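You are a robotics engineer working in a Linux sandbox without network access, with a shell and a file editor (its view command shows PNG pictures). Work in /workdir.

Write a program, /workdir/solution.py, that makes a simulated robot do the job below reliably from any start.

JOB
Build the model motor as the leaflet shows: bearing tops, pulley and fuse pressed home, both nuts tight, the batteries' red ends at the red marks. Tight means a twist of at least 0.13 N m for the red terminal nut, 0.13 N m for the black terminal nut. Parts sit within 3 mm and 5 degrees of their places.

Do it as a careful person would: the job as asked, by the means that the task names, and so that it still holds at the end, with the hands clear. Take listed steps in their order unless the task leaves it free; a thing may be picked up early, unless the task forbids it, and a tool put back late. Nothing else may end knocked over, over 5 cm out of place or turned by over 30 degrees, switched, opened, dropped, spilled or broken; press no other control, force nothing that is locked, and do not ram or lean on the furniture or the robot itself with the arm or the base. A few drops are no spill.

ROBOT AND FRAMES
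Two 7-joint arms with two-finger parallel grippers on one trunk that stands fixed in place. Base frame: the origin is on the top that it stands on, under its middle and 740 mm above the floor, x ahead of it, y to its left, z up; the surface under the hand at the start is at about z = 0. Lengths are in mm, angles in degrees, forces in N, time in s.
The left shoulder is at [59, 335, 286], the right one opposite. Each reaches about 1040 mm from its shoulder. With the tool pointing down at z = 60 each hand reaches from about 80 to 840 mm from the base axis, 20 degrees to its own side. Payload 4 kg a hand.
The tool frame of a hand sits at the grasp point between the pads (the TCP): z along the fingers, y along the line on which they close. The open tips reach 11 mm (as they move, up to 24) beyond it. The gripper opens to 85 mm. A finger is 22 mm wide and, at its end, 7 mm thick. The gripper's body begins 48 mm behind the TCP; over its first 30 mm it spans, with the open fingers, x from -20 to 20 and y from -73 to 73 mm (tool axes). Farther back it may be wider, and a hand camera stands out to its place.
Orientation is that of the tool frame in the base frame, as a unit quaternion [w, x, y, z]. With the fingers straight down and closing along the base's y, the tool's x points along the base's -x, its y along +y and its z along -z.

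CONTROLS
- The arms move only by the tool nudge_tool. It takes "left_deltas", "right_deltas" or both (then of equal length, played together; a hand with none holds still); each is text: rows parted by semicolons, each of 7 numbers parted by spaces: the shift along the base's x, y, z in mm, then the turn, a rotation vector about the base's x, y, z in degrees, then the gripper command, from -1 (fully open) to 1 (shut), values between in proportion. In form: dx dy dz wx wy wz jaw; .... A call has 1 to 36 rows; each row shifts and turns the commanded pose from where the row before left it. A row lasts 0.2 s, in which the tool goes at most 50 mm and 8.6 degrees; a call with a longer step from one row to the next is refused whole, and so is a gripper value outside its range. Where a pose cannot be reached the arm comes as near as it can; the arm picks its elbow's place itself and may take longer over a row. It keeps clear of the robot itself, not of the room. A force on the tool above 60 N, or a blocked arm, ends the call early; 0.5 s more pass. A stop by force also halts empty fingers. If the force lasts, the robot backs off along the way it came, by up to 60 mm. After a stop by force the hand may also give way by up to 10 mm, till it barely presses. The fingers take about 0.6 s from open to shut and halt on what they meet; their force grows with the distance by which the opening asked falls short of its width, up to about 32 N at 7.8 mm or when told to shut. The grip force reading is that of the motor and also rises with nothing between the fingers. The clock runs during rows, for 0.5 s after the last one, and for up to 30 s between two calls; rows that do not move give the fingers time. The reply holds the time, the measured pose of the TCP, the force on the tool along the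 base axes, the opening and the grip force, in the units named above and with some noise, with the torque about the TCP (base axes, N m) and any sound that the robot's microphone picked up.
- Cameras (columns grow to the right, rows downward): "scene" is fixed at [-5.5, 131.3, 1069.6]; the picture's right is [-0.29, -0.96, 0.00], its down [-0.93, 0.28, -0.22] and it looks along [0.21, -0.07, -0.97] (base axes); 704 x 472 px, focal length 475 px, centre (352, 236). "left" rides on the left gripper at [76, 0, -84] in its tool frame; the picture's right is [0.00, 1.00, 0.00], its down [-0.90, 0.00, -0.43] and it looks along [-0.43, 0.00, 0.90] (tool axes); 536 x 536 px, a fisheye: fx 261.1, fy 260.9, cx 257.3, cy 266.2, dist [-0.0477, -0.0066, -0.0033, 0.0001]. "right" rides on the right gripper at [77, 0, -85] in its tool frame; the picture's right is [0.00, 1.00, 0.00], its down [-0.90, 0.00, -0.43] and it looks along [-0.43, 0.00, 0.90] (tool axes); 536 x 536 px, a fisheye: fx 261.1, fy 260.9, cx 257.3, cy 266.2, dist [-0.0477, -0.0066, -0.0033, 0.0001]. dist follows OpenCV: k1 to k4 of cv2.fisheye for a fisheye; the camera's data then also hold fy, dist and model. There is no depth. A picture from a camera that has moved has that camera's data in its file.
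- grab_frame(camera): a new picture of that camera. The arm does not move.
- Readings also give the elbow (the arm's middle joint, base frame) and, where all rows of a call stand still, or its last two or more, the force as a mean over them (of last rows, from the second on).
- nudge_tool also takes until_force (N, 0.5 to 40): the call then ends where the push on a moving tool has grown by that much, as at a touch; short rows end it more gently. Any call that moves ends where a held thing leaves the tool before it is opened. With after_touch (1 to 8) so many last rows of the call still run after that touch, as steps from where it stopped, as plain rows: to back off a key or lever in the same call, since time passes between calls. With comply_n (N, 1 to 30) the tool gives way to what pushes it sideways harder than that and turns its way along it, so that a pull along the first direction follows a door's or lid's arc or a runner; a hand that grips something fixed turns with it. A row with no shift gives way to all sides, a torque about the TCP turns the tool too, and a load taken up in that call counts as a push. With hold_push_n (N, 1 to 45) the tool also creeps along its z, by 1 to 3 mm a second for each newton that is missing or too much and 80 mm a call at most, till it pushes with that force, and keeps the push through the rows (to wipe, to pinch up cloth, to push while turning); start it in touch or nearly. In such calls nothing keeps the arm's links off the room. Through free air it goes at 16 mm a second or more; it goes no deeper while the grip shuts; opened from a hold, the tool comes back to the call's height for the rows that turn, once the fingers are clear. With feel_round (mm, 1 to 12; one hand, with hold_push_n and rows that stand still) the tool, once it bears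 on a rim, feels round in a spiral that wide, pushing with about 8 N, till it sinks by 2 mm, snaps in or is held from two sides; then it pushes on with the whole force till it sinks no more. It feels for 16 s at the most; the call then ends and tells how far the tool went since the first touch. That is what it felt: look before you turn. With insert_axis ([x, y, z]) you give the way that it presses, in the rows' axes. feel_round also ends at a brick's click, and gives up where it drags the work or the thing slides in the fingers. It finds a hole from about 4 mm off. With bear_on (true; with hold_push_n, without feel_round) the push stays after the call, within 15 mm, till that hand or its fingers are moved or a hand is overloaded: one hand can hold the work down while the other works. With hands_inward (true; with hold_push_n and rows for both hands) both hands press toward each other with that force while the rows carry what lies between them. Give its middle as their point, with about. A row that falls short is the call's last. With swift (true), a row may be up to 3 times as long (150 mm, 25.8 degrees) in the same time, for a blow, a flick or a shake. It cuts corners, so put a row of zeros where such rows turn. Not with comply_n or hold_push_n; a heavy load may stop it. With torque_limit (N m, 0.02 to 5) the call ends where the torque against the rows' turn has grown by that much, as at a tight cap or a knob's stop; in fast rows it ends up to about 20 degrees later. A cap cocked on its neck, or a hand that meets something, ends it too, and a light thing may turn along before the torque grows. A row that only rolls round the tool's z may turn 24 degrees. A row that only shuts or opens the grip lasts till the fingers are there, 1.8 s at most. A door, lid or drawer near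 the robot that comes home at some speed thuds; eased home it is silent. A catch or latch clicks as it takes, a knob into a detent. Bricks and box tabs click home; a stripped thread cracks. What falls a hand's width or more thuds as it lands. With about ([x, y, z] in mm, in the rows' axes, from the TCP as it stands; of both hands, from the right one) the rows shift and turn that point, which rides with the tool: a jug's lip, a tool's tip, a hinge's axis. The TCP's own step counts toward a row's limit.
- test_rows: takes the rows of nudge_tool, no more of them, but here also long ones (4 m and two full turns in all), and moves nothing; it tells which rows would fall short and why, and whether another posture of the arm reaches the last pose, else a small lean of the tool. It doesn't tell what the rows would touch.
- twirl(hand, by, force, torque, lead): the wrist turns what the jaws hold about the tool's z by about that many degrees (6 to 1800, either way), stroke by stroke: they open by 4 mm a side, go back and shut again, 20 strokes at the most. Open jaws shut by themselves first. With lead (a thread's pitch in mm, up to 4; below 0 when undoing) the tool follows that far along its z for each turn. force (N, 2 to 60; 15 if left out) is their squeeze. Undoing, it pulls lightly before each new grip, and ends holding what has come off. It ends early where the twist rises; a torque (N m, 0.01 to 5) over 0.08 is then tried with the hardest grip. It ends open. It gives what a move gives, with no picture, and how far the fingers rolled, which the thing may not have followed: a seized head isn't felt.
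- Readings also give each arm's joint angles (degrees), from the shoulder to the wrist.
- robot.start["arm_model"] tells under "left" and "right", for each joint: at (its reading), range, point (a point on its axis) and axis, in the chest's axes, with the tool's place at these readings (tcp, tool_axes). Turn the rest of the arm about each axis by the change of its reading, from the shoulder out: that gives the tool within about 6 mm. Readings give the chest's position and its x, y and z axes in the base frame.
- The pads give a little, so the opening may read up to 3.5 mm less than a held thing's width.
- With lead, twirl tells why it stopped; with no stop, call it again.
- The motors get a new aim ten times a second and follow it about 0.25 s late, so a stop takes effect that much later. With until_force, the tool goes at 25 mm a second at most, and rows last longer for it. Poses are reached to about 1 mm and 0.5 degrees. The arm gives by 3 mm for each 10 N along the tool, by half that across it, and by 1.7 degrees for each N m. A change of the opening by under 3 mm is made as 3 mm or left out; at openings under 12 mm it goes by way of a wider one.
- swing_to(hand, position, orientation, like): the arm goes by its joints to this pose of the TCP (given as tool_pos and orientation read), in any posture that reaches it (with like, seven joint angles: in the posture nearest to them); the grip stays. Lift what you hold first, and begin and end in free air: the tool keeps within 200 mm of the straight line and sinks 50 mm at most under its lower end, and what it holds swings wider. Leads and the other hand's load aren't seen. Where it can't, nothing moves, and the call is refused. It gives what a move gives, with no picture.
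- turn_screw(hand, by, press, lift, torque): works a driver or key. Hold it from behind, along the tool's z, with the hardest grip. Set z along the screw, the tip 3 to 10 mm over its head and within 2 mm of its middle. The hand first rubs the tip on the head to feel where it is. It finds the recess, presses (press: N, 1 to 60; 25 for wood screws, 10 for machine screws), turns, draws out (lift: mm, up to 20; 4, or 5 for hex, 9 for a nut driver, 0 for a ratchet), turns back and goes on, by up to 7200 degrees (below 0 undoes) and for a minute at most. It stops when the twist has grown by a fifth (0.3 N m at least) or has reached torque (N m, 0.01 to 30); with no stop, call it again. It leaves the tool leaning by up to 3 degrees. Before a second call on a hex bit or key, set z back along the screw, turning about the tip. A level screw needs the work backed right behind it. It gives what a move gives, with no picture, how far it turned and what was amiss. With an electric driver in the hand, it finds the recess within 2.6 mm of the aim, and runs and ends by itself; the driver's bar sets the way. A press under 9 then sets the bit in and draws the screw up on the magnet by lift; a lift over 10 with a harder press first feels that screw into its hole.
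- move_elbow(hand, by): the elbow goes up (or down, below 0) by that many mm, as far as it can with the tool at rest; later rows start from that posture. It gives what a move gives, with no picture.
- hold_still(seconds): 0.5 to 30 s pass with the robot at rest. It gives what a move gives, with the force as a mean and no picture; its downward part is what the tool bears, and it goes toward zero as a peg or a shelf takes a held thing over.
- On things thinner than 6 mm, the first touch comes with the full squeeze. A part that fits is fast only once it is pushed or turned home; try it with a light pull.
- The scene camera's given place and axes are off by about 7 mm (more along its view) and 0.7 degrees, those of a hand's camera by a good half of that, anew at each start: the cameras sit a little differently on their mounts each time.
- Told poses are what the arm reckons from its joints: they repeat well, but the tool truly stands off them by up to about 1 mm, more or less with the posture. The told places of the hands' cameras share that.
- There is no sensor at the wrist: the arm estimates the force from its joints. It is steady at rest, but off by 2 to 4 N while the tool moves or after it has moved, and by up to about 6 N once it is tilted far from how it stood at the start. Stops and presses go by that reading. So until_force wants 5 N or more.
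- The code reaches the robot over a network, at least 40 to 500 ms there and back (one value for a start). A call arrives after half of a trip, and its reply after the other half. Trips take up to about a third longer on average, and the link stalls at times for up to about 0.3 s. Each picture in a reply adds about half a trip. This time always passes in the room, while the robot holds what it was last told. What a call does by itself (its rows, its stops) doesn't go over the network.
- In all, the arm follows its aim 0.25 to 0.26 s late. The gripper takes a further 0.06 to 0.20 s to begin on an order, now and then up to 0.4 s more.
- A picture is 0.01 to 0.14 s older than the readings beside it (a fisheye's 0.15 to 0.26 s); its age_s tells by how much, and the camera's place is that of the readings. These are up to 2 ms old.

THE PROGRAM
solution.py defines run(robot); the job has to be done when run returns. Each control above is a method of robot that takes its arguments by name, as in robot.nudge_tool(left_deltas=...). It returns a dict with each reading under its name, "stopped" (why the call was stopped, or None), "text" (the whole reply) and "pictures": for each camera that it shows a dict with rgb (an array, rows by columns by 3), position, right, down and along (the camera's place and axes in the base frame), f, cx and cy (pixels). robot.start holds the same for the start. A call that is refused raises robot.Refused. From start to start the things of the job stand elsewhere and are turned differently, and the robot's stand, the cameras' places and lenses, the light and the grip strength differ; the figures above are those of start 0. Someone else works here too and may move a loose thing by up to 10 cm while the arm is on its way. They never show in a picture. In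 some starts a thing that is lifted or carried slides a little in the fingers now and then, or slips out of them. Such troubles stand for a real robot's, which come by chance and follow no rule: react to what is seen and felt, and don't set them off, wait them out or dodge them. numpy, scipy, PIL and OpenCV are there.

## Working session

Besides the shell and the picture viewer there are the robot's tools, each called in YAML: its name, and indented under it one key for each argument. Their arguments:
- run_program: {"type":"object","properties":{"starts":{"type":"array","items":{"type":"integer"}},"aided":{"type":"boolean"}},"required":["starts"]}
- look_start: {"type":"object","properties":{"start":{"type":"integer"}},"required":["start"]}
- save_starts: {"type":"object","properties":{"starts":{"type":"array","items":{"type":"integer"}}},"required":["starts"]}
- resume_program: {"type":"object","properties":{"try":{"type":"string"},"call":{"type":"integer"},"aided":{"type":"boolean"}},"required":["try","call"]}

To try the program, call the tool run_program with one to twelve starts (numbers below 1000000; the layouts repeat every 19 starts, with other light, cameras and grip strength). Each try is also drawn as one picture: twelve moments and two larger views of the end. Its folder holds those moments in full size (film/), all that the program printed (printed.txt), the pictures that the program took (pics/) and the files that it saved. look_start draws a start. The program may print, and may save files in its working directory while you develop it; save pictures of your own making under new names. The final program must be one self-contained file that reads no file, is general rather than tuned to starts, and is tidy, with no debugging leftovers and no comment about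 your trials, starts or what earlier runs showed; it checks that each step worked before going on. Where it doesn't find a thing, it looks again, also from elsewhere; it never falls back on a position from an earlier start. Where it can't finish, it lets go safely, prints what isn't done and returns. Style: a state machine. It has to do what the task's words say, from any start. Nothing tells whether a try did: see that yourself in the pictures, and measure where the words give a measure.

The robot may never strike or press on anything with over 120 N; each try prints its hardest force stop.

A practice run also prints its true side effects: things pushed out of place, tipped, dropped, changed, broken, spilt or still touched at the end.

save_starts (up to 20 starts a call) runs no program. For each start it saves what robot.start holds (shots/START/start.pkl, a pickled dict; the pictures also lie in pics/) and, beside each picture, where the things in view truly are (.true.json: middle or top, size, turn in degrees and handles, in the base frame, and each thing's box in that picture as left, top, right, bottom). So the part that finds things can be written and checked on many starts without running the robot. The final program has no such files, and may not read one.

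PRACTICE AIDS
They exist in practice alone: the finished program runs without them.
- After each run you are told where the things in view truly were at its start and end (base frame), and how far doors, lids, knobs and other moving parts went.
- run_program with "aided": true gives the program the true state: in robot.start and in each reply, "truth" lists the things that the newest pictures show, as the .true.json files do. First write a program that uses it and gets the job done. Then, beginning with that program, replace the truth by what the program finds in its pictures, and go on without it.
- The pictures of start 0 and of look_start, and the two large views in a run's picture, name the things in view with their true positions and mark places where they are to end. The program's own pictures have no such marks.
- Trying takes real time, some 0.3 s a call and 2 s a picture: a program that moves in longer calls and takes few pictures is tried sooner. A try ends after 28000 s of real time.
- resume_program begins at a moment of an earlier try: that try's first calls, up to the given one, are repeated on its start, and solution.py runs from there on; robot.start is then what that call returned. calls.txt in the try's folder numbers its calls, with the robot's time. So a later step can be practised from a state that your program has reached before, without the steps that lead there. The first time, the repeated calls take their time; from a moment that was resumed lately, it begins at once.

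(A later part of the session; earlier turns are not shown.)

```bash
cd /workdir && cat src/i_bench.py src/j_grasp.py
```

```text
# ---------------------------------------------------------------------------
# What is known of the things on the table, and the looks that keep it up to date
# ---------------------------------------------------------------------------

CLUTTER_HEIGHT, SEATED = 12.0, 2.6
LOOKING = [downward(yaw, lean) for yaw in range(0, 360, 30) for lean in (0, 12, 30)]
ALL_ROUND = [downward(yaw, lean) @ turn(EX, roll) for yaw in range(0, 360, 30)
             for lean, roll in ((0, 0), (12, 0), (35, 0), (10, 25), (10, -25))]

# Where a part may lie, the likeliest first: whether over the base, about how high, and whether on other things.
BEDS = [(False, FLOOR, False), (True, PLATE + 2, False), (False, 12, True), (True, 32, True)]


def around(point, reach, cell=3):
    return Grid(np.asarray(point) - reach, np.asarray(point) + reach, cell)


def level(frame):
    return pose((*frame[:2, 3], 0), turn(EZ, heading(frame[:3, 0])))


class Bench:
    """The base with what is built on it, the loose parts, and the other things in the way."""

    def __init__(self, room):
        self.room = room
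        self.base, self.loose, self.built = None, [], {}
        self.views, self.decoys, self.beds = [], [], BEDS[:1]
        self.ground = Grid((-30, -1000), (640, 760), 3)
        self.rough = np.ones(self.ground.size, bool)
        self.fixtures = NOTHING

    def placed(self, step):
        return Part(step.kind, self.base.frame @ self.built[step.name])

    def goal(self, step):
        """The frame that a step's part is to have, given how the part that takes it stands."""
        seat = step.seat
        if step.host in self.built:
            change = self.built[step.host] @ inverse(STEP[step.host].seat)
            seat = pose((*apply(change, seat[:3, 3])[:2], seat[2, 3]), level(change)[:3, :3] @ seat[:3, :3])
        return self.base.frame @ seat

    def way(self, step):
        return self.base.frame[:3, :3] @ step.way

    def is_pinned(self, step):
        """Whether a later step's part has been built over the seat of this one."""
        lifted = Part(step.kind, shifted(self.goal(step), 8 * EZ))
        return any(self.placed(later).share_in(lifted) > 0
                   for later in STEPS[STEPS.index(step) + 1:] if later.name in self.built)

    def things(self, but=None):
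        """The base and all parts; but may name one of them, or a step, to be left out."""
        return ([thing for thing in (self.base, *self.loose) if thing is not None and thing is not but]
                + [self.placed(step) for step in STEPS if step.name in self.built and step is not but])

    def blockers(self, but=None):
        return [thing.blocker for thing in self.things(but)]

    def missing(self):
        wanted = [step.kind for step in STEPS if step.name not in self.built]
        for part in self.loose:
            if part.kind in wanted:
                wanted.remove(part.kind)
        return wanted

    def obstacles(self, point, reach, but=None):
        """Points on all solid things that a hand working at a point could meet."""
        points = np.vstack([self.fixtures] + [thing.cloud for thing in self.things(but)])
        distances = np.linalg.norm(points - point, axis=1)
        points = points[(distances < reach) & (points[:, 2] > 0.2 * distances - 10)]
        points = points[np.argsort(-points[:, 2])]
        return points[np.unique(np.round(points / 2).astype(int) @ (1 << 24, 1 << 12, 1), return_index=True)[1]]

    def clutter(self, view, point):
        """Points on the rims, nests and cloths that a view shows round a point."""
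        points = around(point, 60, 1.5).points(CLUTTER_HEIGHT - 4).reshape(-1, 3)
        points = points[sample(view.roughness, view.project(points)) > 0.06]
        behind = view.at_height(view.project(points), TABLE)
        points = points[view.sees(behind, [(thing.kind.shape, thing.frame, 2.5) for thing in self.things()])]
        return np.vstack([points * (1, 1, 0) + EZ * z for z in (CLUTTER_HEIGHT - 5, CLUTTER_HEIGHT)])

    def on_table(self, point):
        return self.room.leeway(point) > 0 and np.hypot(*(self.room.fixed[:, :2] - point[:2]).T).min() > 35

    def on_base(self, point):
        return (np.abs(apply(inverse(self.base.frame), point))[:2] < BASE.shape.high[:2]).all()

    def floor_at(self, point):
        return PLATE + 2 if self.on_base(point) else FLOOR

    # Looking

    def look_at(self, point, distance, arms=None, rotations=LOOKING, unlike=(), others=None):
        """Take a picture of a point with an empty hand, if possible from another side than the
        given views and not from behind the others; None if no hand can."""
        point = np.asarray(point, float)
        obstacles = self.obstacles(point, 400)
        options = []
        for arm in (arm for arm in arms or self.room.arms if not len(arm.load)):
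            for cost, tool, joints in self.room.viewpoints(arm, point, distance, rotations):
                camera = tool @ arm.mount
                turned = min((gap(camera, v.camera)[1] for v in unlike), default=0)
                aside = min((slope(unit(camera[:3, 3] - point), unit(v.eye - point)) for v in unlike), default=0)
                cost += self.room.is_parked(arm) - min(turned, 70) / 15 - min(aside, 25) / 7
                cost += 5 * any(shape.hides(*(apply(inverse(frame), p) for p in (camera[:3, 3], [point])), 3)[0]
                                for shape, frame, _ in others or ())
                options.append((cost, arm, tool, joints))
        options.sort(key=lambda option: option[0])
        clear = (o for o in options if hand_clearance(o[2], FULL_OPENING, obstacles) > 15)
        for _, arm, tool, joints in itertools.islice(clear, 5):
            with suppress(Refusal):
                self.room.rise(arm)
                arm.open_to(FULL_OPENING)
                self.room.travel(arm, tool, joints)
                return arm.look()
        return None

    def look_twice(self, point, distance=170, earlier=(), others=None):
        """Pictures of a point from two more sides, added to the earlier ones."""
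        views = list(earlier)
        for _ in range(2):
            views += filter(None, [self.look_at(point, distance, unlike=views, others=others)])
        if not views:
            raise Refusal("no camera can be brought there")
        return views

    def sweep(self, places, distance=260):
        """Add pictures of those of the places that are on the table to the views."""
        for x, y in places:
            if self.room.sides[0] + 110 < y < self.room.sides[1] - 110:
                self.views = self.views[-27:] + list(filter(None, [self.look_at((x, y, 0), distance)]))

    # The base

    def find_base(self, views):
        """Search the views, one at a time, for the base; tells whether it was found."""
        grid, found = Grid((60, -600), (540, 600), 8), []
        for place in itertools.islice(filter(self.on_table, spots(BASE, views, grid, TABLE)), 3):
            for view in best_views(views, place, 80, 2):
                found += [locate_base(view, frame) for frame in guesses(BASE, [view], place, TABLE)]
        trace('find_base', [(round(f.support, 2), np.round(f.frame[:3, 3])) for f in found])
        best = max(found, key=lambda f: f.support, default=None)
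        if best is None or best.support < 0.35:
            return False
        self.base = Part(BASE, level(best.frame))
        return True

    def track_base(self, views, others=()):
        """Refit the base in new views; tells whether it still stands about where it did."""
        others = [*others, *self.blockers(self.base)]
        for doubt in (2.5, 8):
            found = fit(BASE.shape, self.base.frame, views, (doubt, doubt, 1, 0.3, 0.3, doubt),
                        reaches(views, self.base.middle, doubt), others, level(self.base.frame))
            trace('base', round(found.support, 2), np.round(found.frame[:3, 3] - self.base.frame[:3, 3], 2), round(found.frame[2, 3], 1))
            if found.support > (0.4 if gap(found.frame, self.base.frame)[0] < 1.5 else 0.5):
                self.base.frame = found.frame
                return True
        return False

    def regain_base(self):
        """Find the base again after it has been moved."""
        views = self.look_twice(self.base.middle, 260)
        if not (self.find_base(views) and self.track_base(self.look_twice(self.base.middle, 200))):
            raise Trouble("the base is not to be seen")

    def calibrate(self, arm):
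        """Learn how an arm's camera sits by looking at the base from several sides."""
        views = []
        for _ in range(9):
            view = self.look_at(apply(self.base.frame, EZ * PLATE), 185, [arm], ALL_ROUND, views)
            if view is not None and locate_base(view, self.base.frame).support < 0.4:
                before = self.base.frame
                if self.find_base([view]) and gap(before, self.base.frame)[0] > 8:
                    views, self.views = [view], []
            elif view is not None:
                views.append(view)
            frame = calibrate(arm.lens, views, self.base.frame) if len(views) >= 5 else None
            if frame is not None:
                self.base.frame, arm.calibrated = frame, True
                self.views += views
                return
        raise Trouble(f"the {arm.name} camera could not be calibrated on the base")

    # The loose parts

    def is_mistaken(self, part, views):
        """Whether another kind of its colour explains better what the views show of a part."""
        kinds = {step.kind for step in STEPS if step.kind.colour == part.kind.colour} - {part.kind}
        rivals = (identify(kind, views, part.middle, self.floor_at(part.middle), self.blockers()) for kind in kinds)
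        return any(rival.score > part.score and rival.overlaps(part) for rival in filter(None, rivals))

    def select(self, found, views):
        """The best of some finds that are missing parts and leave room for each other."""
        wanted, taken = self.missing(), []
        for part in sorted(found, key=lambda p: -p.score):
            if part.kind in wanted and not any(map(part.overlaps, taken)) and not self.is_mistaken(part, views):
                wanted.remove(part.kind)
                taken.append(part)
        return taken

    def search(self, views, grid, leads=()):
        """The missing parts that the views show on a grid, or where some leads lie."""
        wanted, found, taken = self.missing(), [], []
        for on_base, floor, askew in self.beds:
            known = self.things(self.base if on_base else None)
            for kind in dict.fromkeys(wanted):
                barred = [decoy for decoy in self.decoys if decoy.kind is kind]
                barred += [thing for thing in known if not askew or kind.colour in thing.kind.shape.colours]
                places = [lead.middle for lead in leads if lead.kind is kind] + list(spots(kind, views, grid, floor))
                found += candidates(kind, wanted.count(kind), views,
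                                    filter(self.on_base if on_base else self.on_table, places),
                                    barred, [thing.blocker for thing in known], floor, askew)
            taken = self.select(found, views)
            trace('search', floor, [(p.kind.name, round(p.score, 2), np.round(p.middle)) for p in taken if len(self.beds) > 1])
            if any(part.score >= SURE for part in taken):
                break
        return taken

    def seek(self):
        """Search the views for the parts that are still missing."""
        while self.missing() and self.views:
            found = self.search(self.views, self.ground)
            self.loose += found
            if not found:
                break

    def examine(self, part):
        """Look closely at a doubtful part from two sides, and keep what is found there."""
        self.loose.remove(part)
        with suppress(Refusal):
            views = self.look_twice(part.middle)
            for thing in self.search(views, around(part.middle, 130), [part]):
                if np.linalg.norm(thing.middle - part.middle) < 25 and thing.score > 0.5:
                    thing.score = max(thing.score, SURE)
                if thing.score >= SURE:
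                    self.loose.append(thing)
        if not any(thing.overlaps(part) for thing in self.loose):
            self.decoys.append(part)

    def map_ground(self):
        """Note where the table is not known to be bare, and the stands that the armature lies on."""
        rough, weights = self.ground.mosaic(self.views, 3, lambda v: np.float32(v.roughness > 0.035))
        table = self.ground.mosaic(self.views, 0, lambda v: v.likeness("table"))[0]
        self.rough = (rough > 0.25) | (weights < 0.02) | (table < 0.4)
        for part in self.loose:
            if part.kind is ARMATURE and ARMATURE.foot(part.frame) > 7:
                self.fixtures = apply(pose(part.frame[:3, 3], level(part.frame)[:3, :3]), STANDS.cloud)

    def free_spots(self, part, count=3):
        """Places on bare ground, well apart, where a part may be set down; the handiest first."""
        taken = self.rough.copy()
        for points in [self.fixtures] + [thing.cloud for thing in self.things()]:
            taken[self.ground.cells(points)] = True
        room = cv2.distanceTransform(np.uint8(~taken), cv2.DIST_L2, 5) * self.ground.cell - part.kind.shape.radius
        points = self.ground.points(TABLE)
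        remoteness = np.hypot(points[..., 0] - 300, 0.4 * points[..., 1])
        merit = np.where(room > 8, np.minimum(room, 45) - remoteness / 6, -np.inf)
        found = []
        while len(found) < count and np.isfinite(merit.max()):
            found.append(points.reshape(-1, 3)[merit.argmax()])
            merit[np.linalg.norm(points - found[-1], axis=2) < 130] = -np.inf
        return found

    # The built parts

    def check(self, step, views, last_seen, finished):
        """Measure a part that should be in its seat; gives whether it is, and the best fit.

        A part that is not yet finished may stand short of its seat. The fits start in the seat, where the
        part was last seen, short of the seat, and caught on the rim on each side."""
        kind, way, others = step.kind, self.way(step), self.blockers(step)
        goal = self.goal(step)
        last_seen, slack = kind.nearest(last_seen, goal), 0.0 if finished else 6.0
        marks, basis, widths = corners(kind.shape.low, kind.shape.high), self.base.frame[:3, :3], (5, 3, 2, 1.5)
        on_rims = [pose(goal[:3, 3] + 4 * side - 2 * way, turn(np.cross(side, EZ), lean) @ goal[:3, :3])
                   for axis, lean in zip(basis.T, (7, 4)) for side in (axis, -axis)]
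        starts = [(1.0, last_seen), (1.0, shifted(goal, -4 * way))] + [(0.92, start) for start in on_rims]

        def error(frame):
            misses = apply(kind.nearest(frame, goal), marks) - apply(goal, marks)
            return np.linalg.norm(misses + way * np.clip(-misses.mean(0) @ way, 0, slack), axis=1).max()
        fits = [(1.15, fit(kind.shape, goal, views, (0.6, 0.6, 0.15, 0.3, 0.3, 1), widths, others, basis=basis))]
        for trust, start in starts:
            found = fit(kind.shape, start, views, (2, 2, 2, 2, 2, 3), widths, others, basis=basis)
            if (found.frame - goal)[:3] @ (*kind.shape.middle, 1) @ way < 1.5:
                fits.append((trust, found))
        best = max(fits, key=lambda f: f[0] * f[1].support)[1]
        trace('check', step.name, [(round(f.support, 2), round(float(error(f.frame)), 1)) for _, f in fits], np.round(apply(inverse(self.base.frame), kind.nearest(best.frame, goal)[:3, 3]) - step.seat[:3, 3], 1))
        seated = is_borne_out(best) and error(best.frame) < SEATED
        if seated:
            self.built[step.name] = inverse(self.base.frame) @ kind.nearest(best.frame, goal)
        return seated, best


# ---------------------------------------------------------------------------
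# Choosing a grasp that suits both the place where a part lies and the place where it goes
# ---------------------------------------------------------------------------

# A bearing is one orientation of the tool in a part's frame, with many places for the TCP.
Bearing = namedtuple("Bearing", "rotation width places costs")
Stand = namedtuple("Stand", "frame opening joints")
Plan = namedtuple("Plan", "cost arm grasp width pick place")

HOVER, STEEPEST, AMPLE = 45.0, 68.0, 6.0


def clearances(rotation, places, width, points):
    """The hand's distance from the points, up to AMPLE, for TCP places in the plane between its pads."""
    local, shifts = (points - places[0]) @ rotation, (places - places[0]) @ rotation
    x, y, z = local[:, 0], np.abs(local[:, 1]), local[:, 2]
    (x0, _, z0), (x1, _, z1) = shifts.min(0) - AMPLE, shifts.max(0) + AMPLE
    least = np.full(len(places), AMPLE)
    for low, high in hand_boxes(round(2 * width) / 2):
        near = ((z < high[2] + z1) & (z > low[2] + z0) & (y > low[1] - AMPLE) & (y < high[1] + AMPLE)
                & (x < high[0] + x1) & (x > low[0] + x0))
        if near.any():
            middle, half = (low + high) / 2, (high - low) / 2
            out = np.maximum(np.abs(x[near] - middle[0] - shifts[:, :1]) - half[0],
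                             np.abs(z[near] - middle[2] - shifts[:, 2:]) - half[2])
            least = np.minimum(least, np.maximum(out, np.abs(y[near] - middle[1]) - half[1]).min(1))
    return least


@lru_cache(None)
def bearings(kind):
    """The ways to hold a part, costed by how firm each is."""
    found = []
    for (axis, *bounds, basis), sign, angle in itertools.product(kind.grips, BOTH, np.arange(0, 360, 7.5)):
        (low, high), centre = np.array(bounds, float).T, kind.shape.skin[0].mean(0) @ basis
        middle, width = (low + high) / 2, high[axis] - low[axis]
        face = np.array(list(itertools.product(
            *([middle[k]] if k == axis else ticks(low[k], high[k], (high - low).max() / 20) for k in range(3)))))
        y = sign * np.eye(3)[axis]
        rotation = axes(y, turn(y, angle) @ np.roll(y, 1))
        x, _, z = ((face - middle) @ rotation).T
        offset, depth = (a.reshape(-1, 1) for a in np.meshgrid(
            np.linspace(-1, 1, 17) * (x.max() + 7), np.geomspace(2.6, min(np.ptp(z) + 8, 22), 16)))
        inside = np.minimum(PAD_HALF_WIDTH - np.abs(x - offset), z.min() + depth - z)
        share = (inside > 0) / np.maximum((inside > 0).sum(1, keepdims=True), 1)
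        touch = share @ face
        spread = np.sqrt(np.maximum(share @ (face ** 2).sum(1) - (touch ** 2).sum(1), 0))
        deepest = ((z.min() + depth - z) * (inside > 0)).max(1)
        costs = ((2.5 + 0.12 * np.linalg.norm((touch - centre)[:, :2], axis=1)) / (spread + 0.5)
                 + 0.025 * np.abs(share @ x - offset[:, 0]) + np.maximum(6 - inside.max(1), 0) / 8
                 + 1.5 * np.maximum(1 - deepest / 16, 0) ** 2 + 0.002 * depth[:, 0] + max(width - 60, 0) / 40)
        places = middle + np.hstack([offset, 0 * offset, z.min() + depth - fingertip(width)]) @ rotation.T
        rotation, places = basis @ rotation, places @ basis.T
        usable = (inside.max(1) > 2) & (clearances(rotation, places, width + 2, kind.shape.cloud) > 0)
        if usable.any():
            found.append(Bearing(rotation, width, places[usable], costs[usable]))
    return found


class Station:
    """One end of a carry: the frames that the part may have there, and what is in the way.

    path lists where the open hand is on its way there, each as a distance back along its fingers
    and a shift; coaxial asks for a tool that stands on the part's upright axis."""

    def __init__(self, room, frames, floor, points, clutter, plays, path, coaxial=False):
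        self.room, self.frames, self.floor, self.coaxial = room, np.array(frames), floor, coaxial
        self.points, self.clutter, self.plays, self.path = points, clutter, plays, path

    def leaning(self, bearing):
        """For each frame, a cost for a tool that does not point straight down; inf if it leans too far."""
        camera_side, closing, fingers = (self.frames[:, 2, :3] @ bearing.rotation).T
        lean = np.degrees(np.arccos(np.clip(-fingers, -1, 1)))
        cost = 0.8 * (lean / 45) ** 2 + lean / 300 + 4 * np.abs(closing) + 0.3 * np.maximum(-camera_side, 0)
        return np.where((lean < (3 if self.coaxial else STEEPEST)) & (np.abs(closing) < 0.45), cost, np.inf)

    def nearness(self, frame, bearing):
        """For each place of a bearing, a cost for nearness to other things, and the best opening."""
        rotation, places = frame[:3, :3] @ bearing.rotation, apply(frame, bearing.places)
        lowest = (hand_corners(bearing.width) @ rotation[2]).min() + places[:, 2] - self.floor
        usable = (lowest > 0.6) & ((np.hypot(*bearing.places[:, :2].T) < 0.5) | (not self.coaxial))
        shut = clearances(rotation, places, bearing.width, self.points)
        swept = np.vstack([self.points] + [self.points + back * rotation[:, 2] - shift for back, shift in self.path])
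        openings, costs = np.minimum(bearing.width + np.array(self.plays), FULL_OPENING), []
        for rank, opening in enumerate(openings):
            clear = np.minimum(shut, clearances(rotation, places, opening, swept))
            low = np.minimum(*(clearances(rotation, places, w, self.clutter) for w in (bearing.width, opening)))
            cost = (1.2 * (1 - clear / AMPLE) ** 2 + 1.5 * np.clip(1 - low / 2, 0, 2.5)
                    + 0.1 * np.maximum(2.5 - lowest, 0) + 0.15 * rank)
            costs.append(np.where(usable & (clear > 0.6), cost, np.inf))
        return np.min(costs, 0), openings[np.argmin(costs, 0)]

    def stands(self, bearing, arms, limit):
        """For each arm: the least cost at each place of a bearing, and the stand that gives it."""
        leaning = self.leaning(bearing)
        frames, leaning = self.frames[leaning < limit], leaning[leaning < limit]
        tools = frames @ pose(bearing.places[bearing.costs.argmin()], bearing.rotation)
        known, result = {}, {}
        for arm in arms if len(frames) else []:
            joints, strain = self.room.postures(arm, tools)
            least = leaning + 0.5 * strain
            costs, stands = np.full(len(bearing.costs), np.inf), np.full(len(bearing.costs), None)
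            for i in np.argsort(least):
                if least[i] >= min(limit, (costs + bearing.costs - bearing.costs.min()).min() + 0.2):
                    break
                if i not in known:
                    known[i] = self.nearness(frames[i], bearing)
                for k in np.flatnonzero(least[i] + known[i][0] < costs):
                    costs[k], stands[k] = least[i] + known[i][0][k], Stand(frames[i], known[i][1][k], joints[i])
            if np.isfinite(costs).any():
                result[arm] = costs, stands
        return result


def plan_carry(kind, source, target, arms, limit=np.inf):
    """The cheapest plan to take a part from one station to another, or None."""
    options = [(b.costs.min(), source.leaning(b).min(), target.leaning(b).min(), b) for b in bearings(kind)]
    best = None
    for hold, lean_here, lean_there, bearing in sorted(options, key=lambda option: sum(option[:3])):
        if hold + lean_here + lean_there >= limit:
            break
        there = target.stands(bearing, arms, limit - hold - lean_here)
        for arm, (costs, picks) in source.stands(bearing, list(there), limit - hold - lean_there).items():
            total = bearing.costs + costs + there[arm][0]
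            k = total.argmin()
            grasp, ends = pose(bearing.places[k], bearing.rotation), (picks[k], there[arm][1][k])
            if total[k] < limit and all(source.room.can_back(arm, end.joints, end.frame @ grasp, back)
                                        for end, back in zip(ends, (HOVER, 15))):
                best, limit = Plan(total[k], arm, grasp, bearing.width, *ends), total[k] - 0.02
    return best


def pick_station(bench, part, clutter=NOTHING):
    """Where a part lies: the hand comes straight down, then along its fingers."""
    path = [(HOVER / 2, 0), (HOVER, 0), (HOVER, 30 * EZ)]
    return Station(bench.room, part.kind.variants(part.frame), max(part.kind.foot(part.frame), 0),
                   np.vstack([bench.obstacles(part.middle, 230, part), part.bumps]), clutter, (14, 8), path)


def seat_station(bench, step, part):
    """Where a part goes on the motor: it comes along the step's way, and the hand leaves backward."""
    way, goal = bench.way(step), bench.goal(step)
    path = [(25, 0), (0, -(step.depth + 8) * way)]
    return Station(bench.room, step.kind.spins(shifted(goal, -step.drop * way)), 2.0,
                   bench.obstacles(goal[:3, 3], 230, part), NOTHING, (7,), path, step.finish == "tighten")


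def table_station(bench, part, frames, floor=0.5):
    """A free spot where a part may be set down in one of the given frames."""
    spot = apply(frames[0], part.kind.shape.middle)
    return Station(bench.room, frames, floor, bench.obstacles(spot, 230, part), NOTHING, (10,), [(HOVER, 0)])


def lying(kind, rest, spot):
    """The frames of a part that rests on a spot, turned any way."""
    frames = []
    for alike in kind.alike:
        if all(slope((rest @ alike[:3, :3])[2], frame[2, :3]) > 1 for frame in frames):
            frames += [kind.resting(turn(EZ, yaw) @ rest, spot) @ alike for yaw in range(0, 360, 15)]
    return frames


def layings(bench, part):
    """Lists of frames for a part on free spots: as it may be stood, and as it lies now."""
    kind, square = part.kind, part.kind.steadied(part.frame, 40)
    rests = list(kind.stands)
    if square is not None and all(gap(kind.nearest(frame, square), square)[1] > 20
                                  for rest in rests for frame in lying(kind, rest, (0, 0, 0))):
        rests.append(square[:3, :3])
    return [lying(kind, rest, spot) for rest, spot in itertools.product(rests, bench.free_spots(part))]


def stops(bench, part, target, limit):
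    """Stations on the table from which a part can be carried to a target, with the cost of that."""
    kind = part.kind
    for frames in layings(bench, part):
        for _ in range(2):
            plan = frames and plan_carry(kind, table_station(bench, part, frames), target, bench.room.arms, limit)
            if not plan:
                break
            apart = np.array([gap(kind.nearest(frame, plan.pick.frame), plan.pick.frame)[1] for frame in frames])
            trace('stop', np.round(frames[0][2, :3]), np.round(frames[0][:2, 3]), round(plan.cost, 2))
            yield plan.cost, table_station(bench, part, list(itertools.compress(frames, apart < 5)))
            frames = list(itertools.compress(frames, apart > 20))


def plan_route(bench, part, source, seat, toll):
    """The first carry on a part's cheapest way to its seat, and whether it ends there.

    The part may be set down on the table up to twice, at a toll, to be taken anew. If even so
    there is no way, any carry to a free spot will do for a start."""
    def risk(cost):
        return share * cost + 1.5 * max(cost - 5.5, 0)

    targets, best, least = [(0.0, seat)], None, np.inf
    for share, enough in ((1.0, 3.2), (0.6, 5.6), (0.6, np.inf)):
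        for ahead, target in targets:
            plan = plan_carry(part.kind, source, target, bench.room.arms, (least - ahead) / share)
            trace('first', round(ahead, 2), plan and round(plan.cost, 2))
            if plan is not None and ahead + risk(plan.cost) < least:
                best, least = (plan, target is seat), ahead + risk(plan.cost) - 0.1
        if least < np.inf and best[0].cost < enough or enough == np.inf:
            break
        targets = sorted(((ahead + risk(cost) + toll, stop) for ahead, target in targets[:1]
                          for cost, stop in stops(bench, part, target, (least - ahead - toll - 0.3) / share)),
                         key=lambda entry: entry[0])
    if least < np.inf:
        return best
    plans = (plan_carry(part.kind, source, table_station(bench, part, frames), bench.room.arms)
             for frames in layings(bench, part))
    return next(filter(None, plans), None), False
```

```bash
cd /workdir && cat src/e_kit.py src/f_search.py
```

```text
# ---------------------------------------------------------------------------
# The kit: its parts, how they may lie and be held, and the steps of the leaflet
# ---------------------------------------------------------------------------

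TABLE, TRAY, PLATE = 0.0, 5.0, 14.0
FLOOR = (TABLE + TRAY) / 2
AXIS_Y, AXIS_Z = 26.0, 57.7
BOTH = (-1, 1)

UPRIGHT = np.eye(3)
ON_FACE, ON_EDGE, ON_HEAD = turn(EY, 90), turn(EX, 90), turn(EX, 180)
HALF_TURNS = [UPRIGHT, turn(EZ, 180)]
FLIPS = HALF_TURNS + [turn(EX, 180), turn(EY, 180)]


# The pads close along one axis on the box between the x, y and z bounds, all taken in the axes of basis.
Grip = namedtuple("Grip", "axis x y z basis", defaults=(UPRIGHT,))


class Kind:
    """A kind of part.

    grips: the places where the pads may close on it; rests: the ways in which it may lie;
    alike: turns about its middle that leave it the same; round_axis: the axis about which any turn
    leaves it the same; stands: the rests in which it may be set down to be taken from above;
    rigour: over 1 for a kind that is easily confused with other things, as a bearing top is with a label."""

    def __init__(self, name, colour, solids, grips, rests, alike=(UPRIGHT,), round_axis=None, spacing=1.2,
                 stands=(UPRIGHT,), rigour=1.0):
        self.name, self.colour, self.shape, self.rigour = name, colour, Shape(solids, spacing), rigour
        self.grips = [Grip(*grip) for grip in grips]
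        self.rests, self.round_axis, self.stands = rests, round_axis, list(stands)
        self.waist = min(min(self.shape.high - self.shape.low) / 2, 16)
        middle = pose(self.shape.middle)
        self.alike = [middle @ pose(rotation=r) @ inverse(middle) for r in alike]

    @cached_property
    def lies(self):
        """For each rest, frames turned all ways about the vertical, the coloured faces over the origin."""
        step = min(np.degrees(3 * self.shape.spacing / self.shape.radius), 10)
        anchor = self.shape.skin[0][self.shape.skin[2] == self.colour].mean(0)
        lies = []
        for rest in self.rests:
            first = self.resting(rest, (0, 0, 0))
            first = shifted(first, -apply(first, anchor) * (1, 1, 0))
            same = [gap(self.nearest(pose(rotation=turn(EZ, a)) @ first, first), first)[1] < 1 for a in (90, 180)]
            span = 1 if same[0] else 180 if same[1] else 360
            lies.append([pose(rotation=turn(EZ, yaw)) @ first for yaw in ticks(0, span, step)])
        return lies

    def spins(self, frame):
        """The frame turned about the part's round axis, if it has one; a lying part keeps y near level."""
        if self.round_axis is None:
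            return [frame]
        axis, angles = frame[:3, :3] @ self.round_axis, range(0, 360, 15)
        if abs(axis[2]) < 0.9:
            frame = self.spun(frame, np.cross(EZ, axis))
            angles = [a + b for a in (0, 180) for b in (0, 4, -4, 8, -8, 15, -15, 24, -24)]
        return [frame @ pose(rotation=turn(self.round_axis, angle)) for angle in angles]

    def variants(self, frame):
        """All frames that describe the part standing at this frame."""
        return [spin for a in self.alike for spin in self.spins(frame @ a)]

    def spun(self, frame, y):
        """The frame turned about the round axis till its y axis is nearest to y."""
        local = y @ frame[:3, :3]
        angle = np.degrees(np.arctan2(np.cross(EY, local) @ self.round_axis, local[1]))
        return frame @ pose(rotation=turn(self.round_axis, angle))

    def nearest(self, frame, goal):
        """Of all frames that describe the part standing at frame, the one most like goal."""
        frames = [frame @ a for a in self.alike]
        if self.round_axis is not None:
            frames = [self.spun(f, goal[:3, 1]) for f in frames]
        return min(frames, key=lambda f: gap(f, goal)[1])

    def steadied(self, frame, most=12):
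        """The frame with its lean taken out, or None if the part leans by more than most."""
        lean = frame[2, :3]
        if self.round_axis is not None and abs(lean @ self.round_axis) < 0.7:
            upward = unit(lean - self.round_axis * (lean @ self.round_axis))
        else:
            upward = np.round(0.7 * lean)
        if not upward.any() or slope(lean, upward) > most:
            return None
        middle = pose(self.shape.middle)
        return frame @ middle @ twist(np.r_[0, 0, 0, np.cross(upward, lean)]) @ inverse(middle)

    def foot(self, frame):
        """The height of the part's lowest point."""
        return float((self.shape.cloud @ frame[2, :3]).min() + frame[2, 3])

    def resting(self, rotation, position):
        """The frame of the part with its middle over a position and its lowest point on it."""
        drop = self.foot(pose(rotation=rotation))
        return pose(np.array(position, float) - [*(rotation @ self.shape.middle)[:2], drop], rotation)


def yoke_side(s):
    return ([Box((-19.8, 19.8), (35.5 * s, 38.2 * s), (0, 45), "steel"),
             Box((-17.8, 17.8), (22.5 * s, 33.5 * s), (3.2, 28.5), "dark")]
            + walls((0, 28 * s), (35.6, 11), 1.7, (3.2, 37.8), "dark"))


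def magnet(name, colour):
    bounds = (-17, 17), (-5, 5), (0, 30)
    return Kind(name, colour, [Box(*bounds, colour)], [(1, *bounds), (0, *bounds)],
                [UPRIGHT, ON_EDGE, ON_FACE], FLIPS)


def nut(name, colour):
    return Kind(name, colour,
                [Cylinder(2, (0, 3.2), 6, colour), Cylinder(2, (3.2, 14.4), 9.3, colour),
                 disc((0, 0, 14.4), 2.6, EZ, "hole"), disc((0, 0, 0), 2.6, -EZ, "hole")],
                [(1, (0, 0), (-9.3, 9.3), (3.2, 14.4))],
                [UPRIGHT, ON_FACE, turn(EY, 45), turn(EY, 135), ON_HEAD], round_axis=EZ, spacing=1.0,
                stands=[UPRIGHT, ON_FACE])


def corner_grip(angle):
    """A grip across a diagonal of the fuse, to get it out of a narrow place."""
    basis = turn(EY, -angle)
    x, _, z = (np.array([(9.4 * np.sign(angle), 0, 12.2), (-7.3 * np.sign(angle), 0, -6.6)]) @ basis).T
    return 0, sorted(x), (-1.5, 1.5), (z.mean() - 0.5, z.mean() + 0.5), basis


BASE = Kind(
    "base", "cream",
    [Box((-107.5, 107.5), (-74.5, 74.5), (0, PLATE), "cream", 8)]
    + walls((-24, AXIS_Y), (41, 78), 2.4, (PLATE, 18), "cream")
    + [wall for s in BOTH for wall in walls((62 * s, AXIS_Y), (10.8, 24.8), 2.7, (PLATE, 23), "cream")]
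    + [wall for y in (62, -10) for wall in walls((32, y), (17, 17), 2.4, (PLATE, 18), "cream")]
    + [Cylinder(2, (PLATE, 67), 2.3, "metal", (32, y, 0)) for y in (62, -10)]
    + [wall for x in (-68, -6) for wall in walls((x, -52), (52.4, 28), 2.4, (PLATE, 22.6), "dark")]
    + [Box((x - 26.2, x + 26.2), (-66, -38), (PLATE, PLATE + 0.3), "dark") for x in (-68, -6)]
    + walls((56, -52), (15.6, 4.2), 2.5, (PLATE, 21.7), "dark")
    + [disc((52, 62, PLATE), 4.8, EZ, "red"), disc((52, -10, PLATE), 4.8, EZ, "dark")],
    [], [UPRIGHT], spacing=2.5)
YOKE = Kind("yoke", "steel", [Box((-19.8, 19.8), (-35.5, 35.5), (0, 3.2), "steel")] + yoke_side(1) + yoke_side(-1),
            [(1, (-20, 20), (-38.3, 38.3), (0, 45)), (1, (-19, 19), (20.8, 38.3), (3, 38)),
             (0, (-19.8, 19.8), (21, 38), (3, 38))],
            [UPRIGHT, ON_FACE, ON_EDGE, ON_HEAD], HALF_TURNS, spacing=1.8, stands=[UPRIGHT, ON_FACE])
RED_MAGNET, BLUE_MAGNET = magnet("red magnet", "red"), magnet("blue magnet", "blue")
POST = Kind("bearing post", "blue",
            [Box((-5, 5), (-12, 12), (0, 9.2), "blue"), Box((-7, 7), (-16, 16), (9.2, 40.3), "blue")]
            + [Box((-7, 7), (3.2 * s, 16 * s), (40.3, 47), "blue") for s in BOTH]
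            + [Cylinder(2, (47, 52.8), 2.1, "blue", (0, 10 * s, 0)) for s in BOTH],
            [(axis, (-7, 7), (-16, 16), (9.2, 47)) for axis in (0, 1)],
            [UPRIGHT, ON_FACE, ON_EDGE], HALF_TURNS)
ARMATURE = Kind("armature", "copper",
                [Cylinder(0, (-47, 110), 2.8, "metal"), Cylinder(0, (-18, 18), 18.9, "core"),
                 Cylinder(0, (-22, 22), 13.5, "copper"), Cylinder(0, (22, 46.2), 3.9, "sleeve"),
                 Cylinder(0, (46.2, 66.2), 7.9, "copper"), Cylinder(0, (-28, -25), 6, "white"),
                 Cylinder(0, (73.5, 76.5), 6, "white"), Cylinder(0, (94.5, 96.5), 5, "metal")],
                [(1, (46.2, 66.2), (-7.9, 7.9), (0, 0))],
                [UPRIGHT, turn(EY, 8)], round_axis=EX, spacing=1.5)
TOP = Kind("bearing top", "white",
           [Box((-6.5, 6.5), (-16.3, 16.3), (0, 12), "white", 4.7)]
           + [disc((0, 10 * s, 6 + 6 * t), 2.25, t * EZ, "hole") for s in BOTH for t in BOTH],
           [(1, (-2, 2), (-16.3, 16.3), (0, 12)), (0, (-6.5, 6.5), (-11, 11), (0, 12))],
           [UPRIGHT, ON_FACE], FLIPS, spacing=1.0, rigour=1.35)
PULLEY = Kind("pulley", "orange",
              [Cylinder(2, (0, 3.5), 16, "orange"), Cylinder(2, (3.5, 9.7), 13, "orange"),
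               Cylinder(2, (9.7, 13.2), 16, "orange"), disc((0, 0, 13.2), 3.4, EZ, "hole"),
               disc((0, 0, 0), 3.4, -EZ, "hole")],
              [(1, (0, 0), (-16, 16), (0, 13.2))], [UPRIGHT, ON_FACE], [UPRIGHT, ON_HEAD], EZ,
              stands=[ON_FACE])
HOLDER = Kind("brush holder", "brown",
              walls((0, 0), (5.8, 5.8), 5.1, (0, 48), "brown")
              + [Box((-4, 4), (8, 19.8), (39.5, 47.3), "brass"), Box((-3, 3), (19.8, 27), (40.5, 46.6), "dark")],
              [(0, (-8, 8), (-8, 8), (0, 48)), (1, (-8, 8), (-8, 8), (0, 38))],
              [UPRIGHT, ON_FACE, ON_FACE.T, ON_EDGE, turn(EX, -65), ON_HEAD], stands=[UPRIGHT, ON_FACE])
RED_NUT, BLACK_NUT = nut("red nut", "red"), nut("black nut", "dark")
FUSE = Kind("fuse", "yellow",
            [Box((-9.4, 9.4), (-3, 3), (0, 12.2), "yellow"), Box((-7.3, 7.3), (-1.5, 1.5), (-6.6, 0), "metal")],
            [(axis, (-9.4, 9.4), (-3, 3), (0, 12.2)) for axis in (0, 1)]
            + [(2, (-7.3, 7.3), (-2, 2), (-6.6, 12.2))] + [corner_grip(s * a) for a in (30, 48, 66) for s in BOTH],
            [ON_EDGE, UPRIGHT, ON_HEAD, ON_FACE], HALF_TURNS, spacing=0.8, stands=[UPRIGHT, ON_EDGE])
BATTERY = Kind("battery", "green",
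               [Cylinder(0, (-23.4, 11.3), 12.9, "green"), Cylinder(0, (11.3, 23.4), 12.9, "red"),
                Cylinder(0, (23.4, 25.8), 2.5, "metal")],
               [(1, (-23, 23), (-13, 13), (0, 0))], [UPRIGHT, ON_FACE.T], round_axis=EX, spacing=1.5)

# From the commutator's rear end to the outer face of a pulley that is home.
HUB_SPAN = 63.9

# The two stands that hold the armature in its tray, in the frame of the armature lying on them.
STANDS = Shape([Box((x - 4, x + 4), (-15, 15), (-24, 5), "dark") for x in (-36, 86)])

# seat: the part's frame on the base; depth: how far it slides in, along way; host: the step whose
# part takes it; finish: what is still to be done once it is there; drop: how far short of its
# seat it is let go.
Step = namedtuple("Step", "name kind seat depth host finish way drop", defaults=(None, None, -EZ, 0.0))

STEPS = [
    Step("yoke", YOKE, pose((-24, AXIS_Y, PLATE)), 4.0),
    Step("red magnet", RED_MAGNET, pose((-24, AXIS_Y + 28, 42.7)), 9.3, "yoke"),
    Step("blue magnet", BLUE_MAGNET, pose((-24, AXIS_Y - 28, 42.7)), 9.3, "yoke"),
    Step("rear post", POST, pose((-62, AXIS_Y, 14.3)), 9.0),
    Step("front post", POST, pose((62, AXIS_Y, 14.3)), 9.0),
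    Step("armature", ARMATURE, pose((-24.2, AXIS_Y, AXIS_Z)), 6.5),
    Step("rear bearing top", TOP, pose((-62, AXIS_Y, 61.5)), 6.0, "rear post", "press"),
    Step("front bearing top", TOP, pose((62, AXIS_Y, 61.5)), 6.0, "front post", "press"),
    Step("pulley", PULLEY, pose((72.5, AXIS_Y, AXIS_Z), ON_FACE), 13.0, "armature", "pinch", -EX, 1.5),
    Step("red side brush holder", HOLDER, pose((32, 62, PLATE), turn(EZ, 180)), 53.0),
    Step("black side brush holder", HOLDER, pose((32, -10, PLATE)), 53.0),
    Step("red nut", RED_NUT, pose((32, 62, 62)), 5.0, None, "tighten"),
    Step("black nut", BLACK_NUT, pose((32, -10, 62)), 5.0, None, "tighten"),
    Step("fuse", FUSE, pose((56, -52, 21.7)), 6.6, None, "press"),
    Step("rear battery", BATTERY, pose((-68.6, -52, 27.2)), 8.4, drop=2.0),
    Step("front battery", BATTERY, pose((-6.6, -52, 27.2)), 8.4, drop=2.0),
]
STEP = {step.name: step for step in STEPS}


# ---------------------------------------------------------------------------
# Finding things in pictures
# ---------------------------------------------------------------------------

# The score from which a find needs no closer look.
SURE = 0.6


class Part:
    """A thing of the kit, where it was seen, and how well the pictures bore that out."""

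    def __init__(self, kind, frame, score=1.0, trust=1.0):
        self.kind, self.frame, self.score, self.trust = kind, frame, score, trust
        self.misses, self.bumps = 0, np.zeros((0, 3))

    @property
    def middle(self):
        return apply(self.frame, self.kind.shape.middle)

    @property
    def cloud(self):
        return apply(self.frame, self.kind.shape.cloud)

    @property
    def blocker(self):
        return self.kind.shape, self.frame, 0.7

    def covers(self, point):
        return np.hypot(*(self.cloud[:, :2] - point[:2]).T).min() < 4

    def share_in(self, other):
        local = apply(inverse(other.frame) @ self.frame, self.kind.shape.skin[0][::7])
        return ((local > other.kind.shape.low) & (local < other.kind.shape.high)).all(1).mean()

    def overlaps(self, other):
        return max(self.share_in(other), other.share_in(self)) > 0.25


class Grid:
    """A level grid of square cells between two corners."""

    def __init__(self, low, high, cell):
        self.low, self.cell = np.array(low[:2], float), cell
        self.size = (np.ceil((np.array(high[:2]) - self.low) / cell) + 1).astype(int)
        self.places = self.low + cell * np.indices(self.size).transpose(1, 2, 0)

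    def points(self, z):
        return np.dstack([self.places, np.full(self.size, float(z))])

    def cells(self, points):
        return tuple(np.clip(np.round((points[..., :2] - self.low) / self.cell).astype(int), 0, self.size - 1).T)

    def mosaic(self, views, z, layer):
        """The mean over the views of layer(view), nearer views counting more, and its weight."""
        points, total, weights = self.points(z), 0.0, 1e-9
        for view in views:
            pixels = view.project(points)
            weight = (sample(view.clear, pixels) * view.in_picture(pixels)
                      * (300 / np.linalg.norm(points - view.eye, axis=2)) ** 6)
            total, weights = total + weight * sample(layer(view), pixels), weights + weight
        return total / weights, weights


def spots(kind, views, grid, floor):
    """The places on a grid where a patch of the kind's colour and size shows, the plainest first."""
    size = np.sqrt(np.sort(kind.shape.high - kind.shape.low)[:2].prod())
    like, _ = grid.mosaic(views, floor + kind.waist, lambda v: v.likeness(kind.colour))
    sigma = 0.45 * size / grid.cell
    blob = cv2.GaussianBlur(like, None, sigma) - cv2.GaussianBlur(like, None, 2.5 * sigma)
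    peaks = (blob > 0.05) & (blob >= cv2.dilate(blob, np.ones((5, 5))))
    alone = blob * (1 - cv2.GaussianBlur(like, None, 4 * sigma)) ** 3
    return grid.points(floor + kind.waist)[peaks][np.argsort(-alone[peaks])]


def best_views(views, point, radius, count):
    """The nearest views that show the surroundings of a point, each from another side if possible."""
    around = point + radius * np.array([EX, -EX, EY, -EY, 0 * EZ])
    options = [(np.linalg.norm(v.eye - point) * (1 + 1.5 * np.mean(~v.sees(around))), v)
               for v in views if v.sees(around).sum() >= 3]
    chosen = []
    while options and len(chosen) < count:
        def cost(option):
            apart = min((slope(unit(option[1].eye - point), unit(v.eye - point)) for v in chosen), default=25)
            return option[0] * (1.5 - min(apart, 25) / 50)
        best = min(options, key=cost)
        options.remove(best)
        if not chosen or best[0] < 2 * np.linalg.norm(chosen[0].eye - point):
            chosen.append(best[1])
    return chosen


class Stencil:
    """Scores poses of a part near a point: its colours should show inside its outline, not round it."""

    def __init__(self, kind, views, point, play):
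        self.kind, self.views, self.height = kind, views, point[2]
        cell = 1.9 * kind.shape.spacing
        reach = int(np.ceil(play / cell))
        extent = 2 * kind.shape.radius + (reach + 5) * cell
        self.grid = Grid(point - extent, point + extent, cell)
        self.shifts = np.indices((2 * reach + 1,) * 2).reshape(2, -1).T - reach
        self.names = [name for name in COLOURS if name in kind.shape.colours]
        self.labels = np.array([self.names.index(c) + 1 if c in COLOURS else -1 for c in kind.shape.skin[2]])
        self.layers = []
        for view in views:
            pixels = view.project(self.grid.points(self.height))
            layers = [sample(view.likeness(name), pixels) for name in [kind.colour] + self.names]
            self.layers.append(np.array(layers).ravel())

    def scores(self, frame):
        """The score for each shift of a frame."""
        points, total = apply(frame, self.kind.shape.skin[0]), 0.0
        offsets = self.shifts @ (self.grid.size[1], 1)
        for view, layers in zip(self.views, self.layers):
            way = points - view.eye
            order = np.argsort(-np.einsum("nk,nk->n", way, way))
            drawn = np.zeros(self.grid.size, np.int16)
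            flat = view.eye + way * (self.height - view.eye[2]) / way[:, 2:]
            drawn[self.grid.cells(flat[order])] = self.labels[order]
            inside = np.flatnonzero(drawn > 0)
            ring = np.flatnonzero((cv2.dilate((drawn != 0).astype(np.uint8), np.ones((5, 5))) > 0) & (drawn == 0))
            inside = inside + drawn.ravel()[inside].astype(int) * drawn.size
            if len(inside):
                total = total + (layers.take(inside + offsets[:, None], mode="clip").mean(1)
                                 - layers.take(ring + offsets[:, None], mode="clip").mean(1))
        return total / len(self.views) + np.zeros(len(offsets))

    def best(self, frame):
        scores = self.scores(frame)
        shift = self.shifts[scores.argmax()] * self.grid.cell
        return Part(self.kind, shifted(frame, (*shift, 0)), float(scores.max()))

    def tipped(self, guess):
        """A guess tipped, turned and lifted, in ever smaller steps, for as long as that makes it score better."""
        for size in (24, 12, 6):
            moves = np.vstack([np.eye(6)[2:], -np.eye(6)[2:]]) * np.repeat([size / 3, np.radians(size)], 3)
            for _ in range(4):
                before, middle = guess, pose(guess.middle)
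                guess = max([guess] + [self.best(middle @ twist(move) @ inverse(middle) @ guess.frame)
                                       for move in moves], key=lambda s: s.score)
                if guess is before:
                    break
        return guess


def guesses(kind, views, place, floor, askew=False):
    """Rough poses for a part that lies near a place: up to two clearly different ones for each rest.

    With askew, the part may lean on other things."""
    stencil = Stencil(kind, views, np.array([*place[:2], floor + kind.waist]), 6 + 0.25 * kind.shape.radius)
    kept = []
    for lies in kind.lies:
        found = sorted((stencil.best(shifted(lie, (*place[:2], floor))) for lie in lies), key=lambda s: -s.score)
        apart = [s for s in found if gap(kind.nearest(s.frame, found[0].frame), found[0].frame)[1] > 50]
        kept += found[:1] + [s for s in apart[:1] if s.score > 0.85 * found[0].score]
    if askew:
        kept = [stencil.tipped(guess) for guess in kept]
    best = max(guess.score for guess in kept)
    return [guess.frame for guess in kept if guess.score > max(0.7 * best, 0.15)]


def reaches(views, point, doubt):
    """Search widths in pixels for a fit that starts up to doubt mm off."""
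    first = max(doubt * view.focal[0] / np.linalg.norm(view.eye - point) for view in views)
    return np.geomspace(np.clip(first, 2.5, 12), 1.5, 4)


def locate_base(view, near):
    """The base's pose as one picture alone shows it, when it stands about at a frame."""
    start = Stencil(BASE, [view], apply(near, (0, 0, PLATE)), 10).best(near).frame
    for doubt, spread in ((7, (8, 8, 3, 1, 1, 4)), (2, (8, 8, 8, 3, 3, 3))):
        found = fit(BASE.shape, start, [view], spread, reaches([view], near[:3, 3], doubt))
        start = found.frame
    return found


def calibrate(lens, views, near):
    """Find how a camera sits from views of the base from several sides; gives the base's pose.

    The lens is left as it was, and None is given, if the views do not agree."""
    fits = [(view, locate_base(view, near)) for view in views]
    seen = [(view.told, inverse(view.camera) @ found.frame) for view, found in fits if found.support > 0.5]
    marks = corners((-80, -60, PLATE), (80, 60, PLATE))[::2]

    def misses(x):
        base = apply(near @ twist(x[6:]), marks)
        return np.array([apply(told @ twist(x[:6]) @ relative, marks) - base for told, relative in seen])

    def residuals(x):
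        base = near @ twist(x[6:])
        return np.r_[misses(x).ravel(), x[:3] / 20, x[3:6] * 30, base[2, 3], 300 * base[:2, 2]]

    if len(seen) < 4:
        return None
    solution = least_squares(residuals, np.zeros(12), loss="soft_l1", f_scale=0.4).x
    if np.median(np.abs(misses(solution))) > 0.5:
        return None
    lens.correction = twist(solution[:6])
    return near @ twist(solution[6:])


def settle(kind, views, frame, doubt, others=()):
    """Fit a lying part that is up to doubt mm off, first as it should rest, then more freely."""
    middle = apply(frame, kind.shape.middle)
    rough = fit(kind.shape, frame, views, (4, 4, 3, 1, 1, 6), reaches(views, middle, doubt), others)
    return fit(kind.shape, rough.frame, views, (2, 2, 2, 4, 4, 4), (2.5, 2, 1.5), others)


def rate(kind, views, found):
    """How well colours and edges together bear out a fitted pose; very plain edges will do alone."""
    colours = Stencil(kind, views, apply(found.frame, kind.shape.middle), 0).scores(found.frame)[0]
    return float(max(colours, 1.5 * (found.support - 0.5), 0) * found.support) ** (kind.rigour / 2)


def identify(kind, views, place, floor, others=(), known=None, trust=1.0, askew=False):
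    """The best pose for a part of this kind near a place, or None.

    A known frame is tried too; its score is multiplied by trust."""
    near = best_views(views, place, 0.6 * kind.shape.radius, 2 if known is None else 3)
    found = []
    for frame in guesses(kind, near, place, floor, askew) + ([] if known is None else [known]) if near else []:
        fitted = settle(kind, near, frame, 3 + 0.03 * kind.shape.radius, others)
        sunk = max(-kind.foot(fitted.frame) - 1.5, 0)
        unusual = max((fitted.frame @ a)[2, :3] @ kind.rests[0][2] for a in kind.alike) < 0.95
        weight = np.exp(-sunk / 8 - 0.04 * unusual) * (trust if frame is known else 1)
        found.append(Part(kind, fitted.frame, weight * rate(kind, near, fitted)))
    return max(found, key=lambda s: s.score, default=None)


def steady(kind, views, frame, others):
    """The pose in which a part lies squarely on the table or a tray, if the views allow that."""
    square = kind.steadied(frame)
    if square is None:
        return frame
    fits = [(0.85, fit(kind.shape, frame, views, (2, 2, 2, 4, 4, 4), (2, 1.5), others))]
    for floor in (TABLE, TRAY):
        drop = floor - kind.foot(square)
        if abs(drop) < 4:
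            fits.append((1 - (drop / 12) ** 2, fit(kind.shape, shifted(square, drop * EZ), views,
                                                   (2, 2, 0.12, 0.05, 0.05, 4), (4, 3, 2, 1.5), others)))
    trace('steady', [(round(f.support, 2), round(kind.foot(f.frame), 1)) for _, f in fits])
    return max(fits, key=lambda f: f[0] * f[1].support)[1].frame


def candidates(kind, count, views, places, barred, blockers, floor, askew):
    """Poses for a kind at the first few places that are clear of the barred things.

    More places are tried while fewer than count of the finds are sure; one that is askew never is."""
    places = (place for place in places if not any(thing.covers(place) for thing in barred))
    finds = filter(None, (identify(kind, views, place, floor, blockers, askew=askew) for place in places))
    found = []
    for rank, part in enumerate(itertools.islice(finds, 8 if askew else 20), 1):
        if askew:
            part.score = min(part.score, 0.5 + part.score / 10)
        if part.score > (0.45 if askew else 0.35) and not any(part.overlaps(thing) for thing in barred):
            found.append(part)
        if rank >= 3 + 2 * count and sum(p.score >= SURE for p in found) >= count:
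            break
    return found
```

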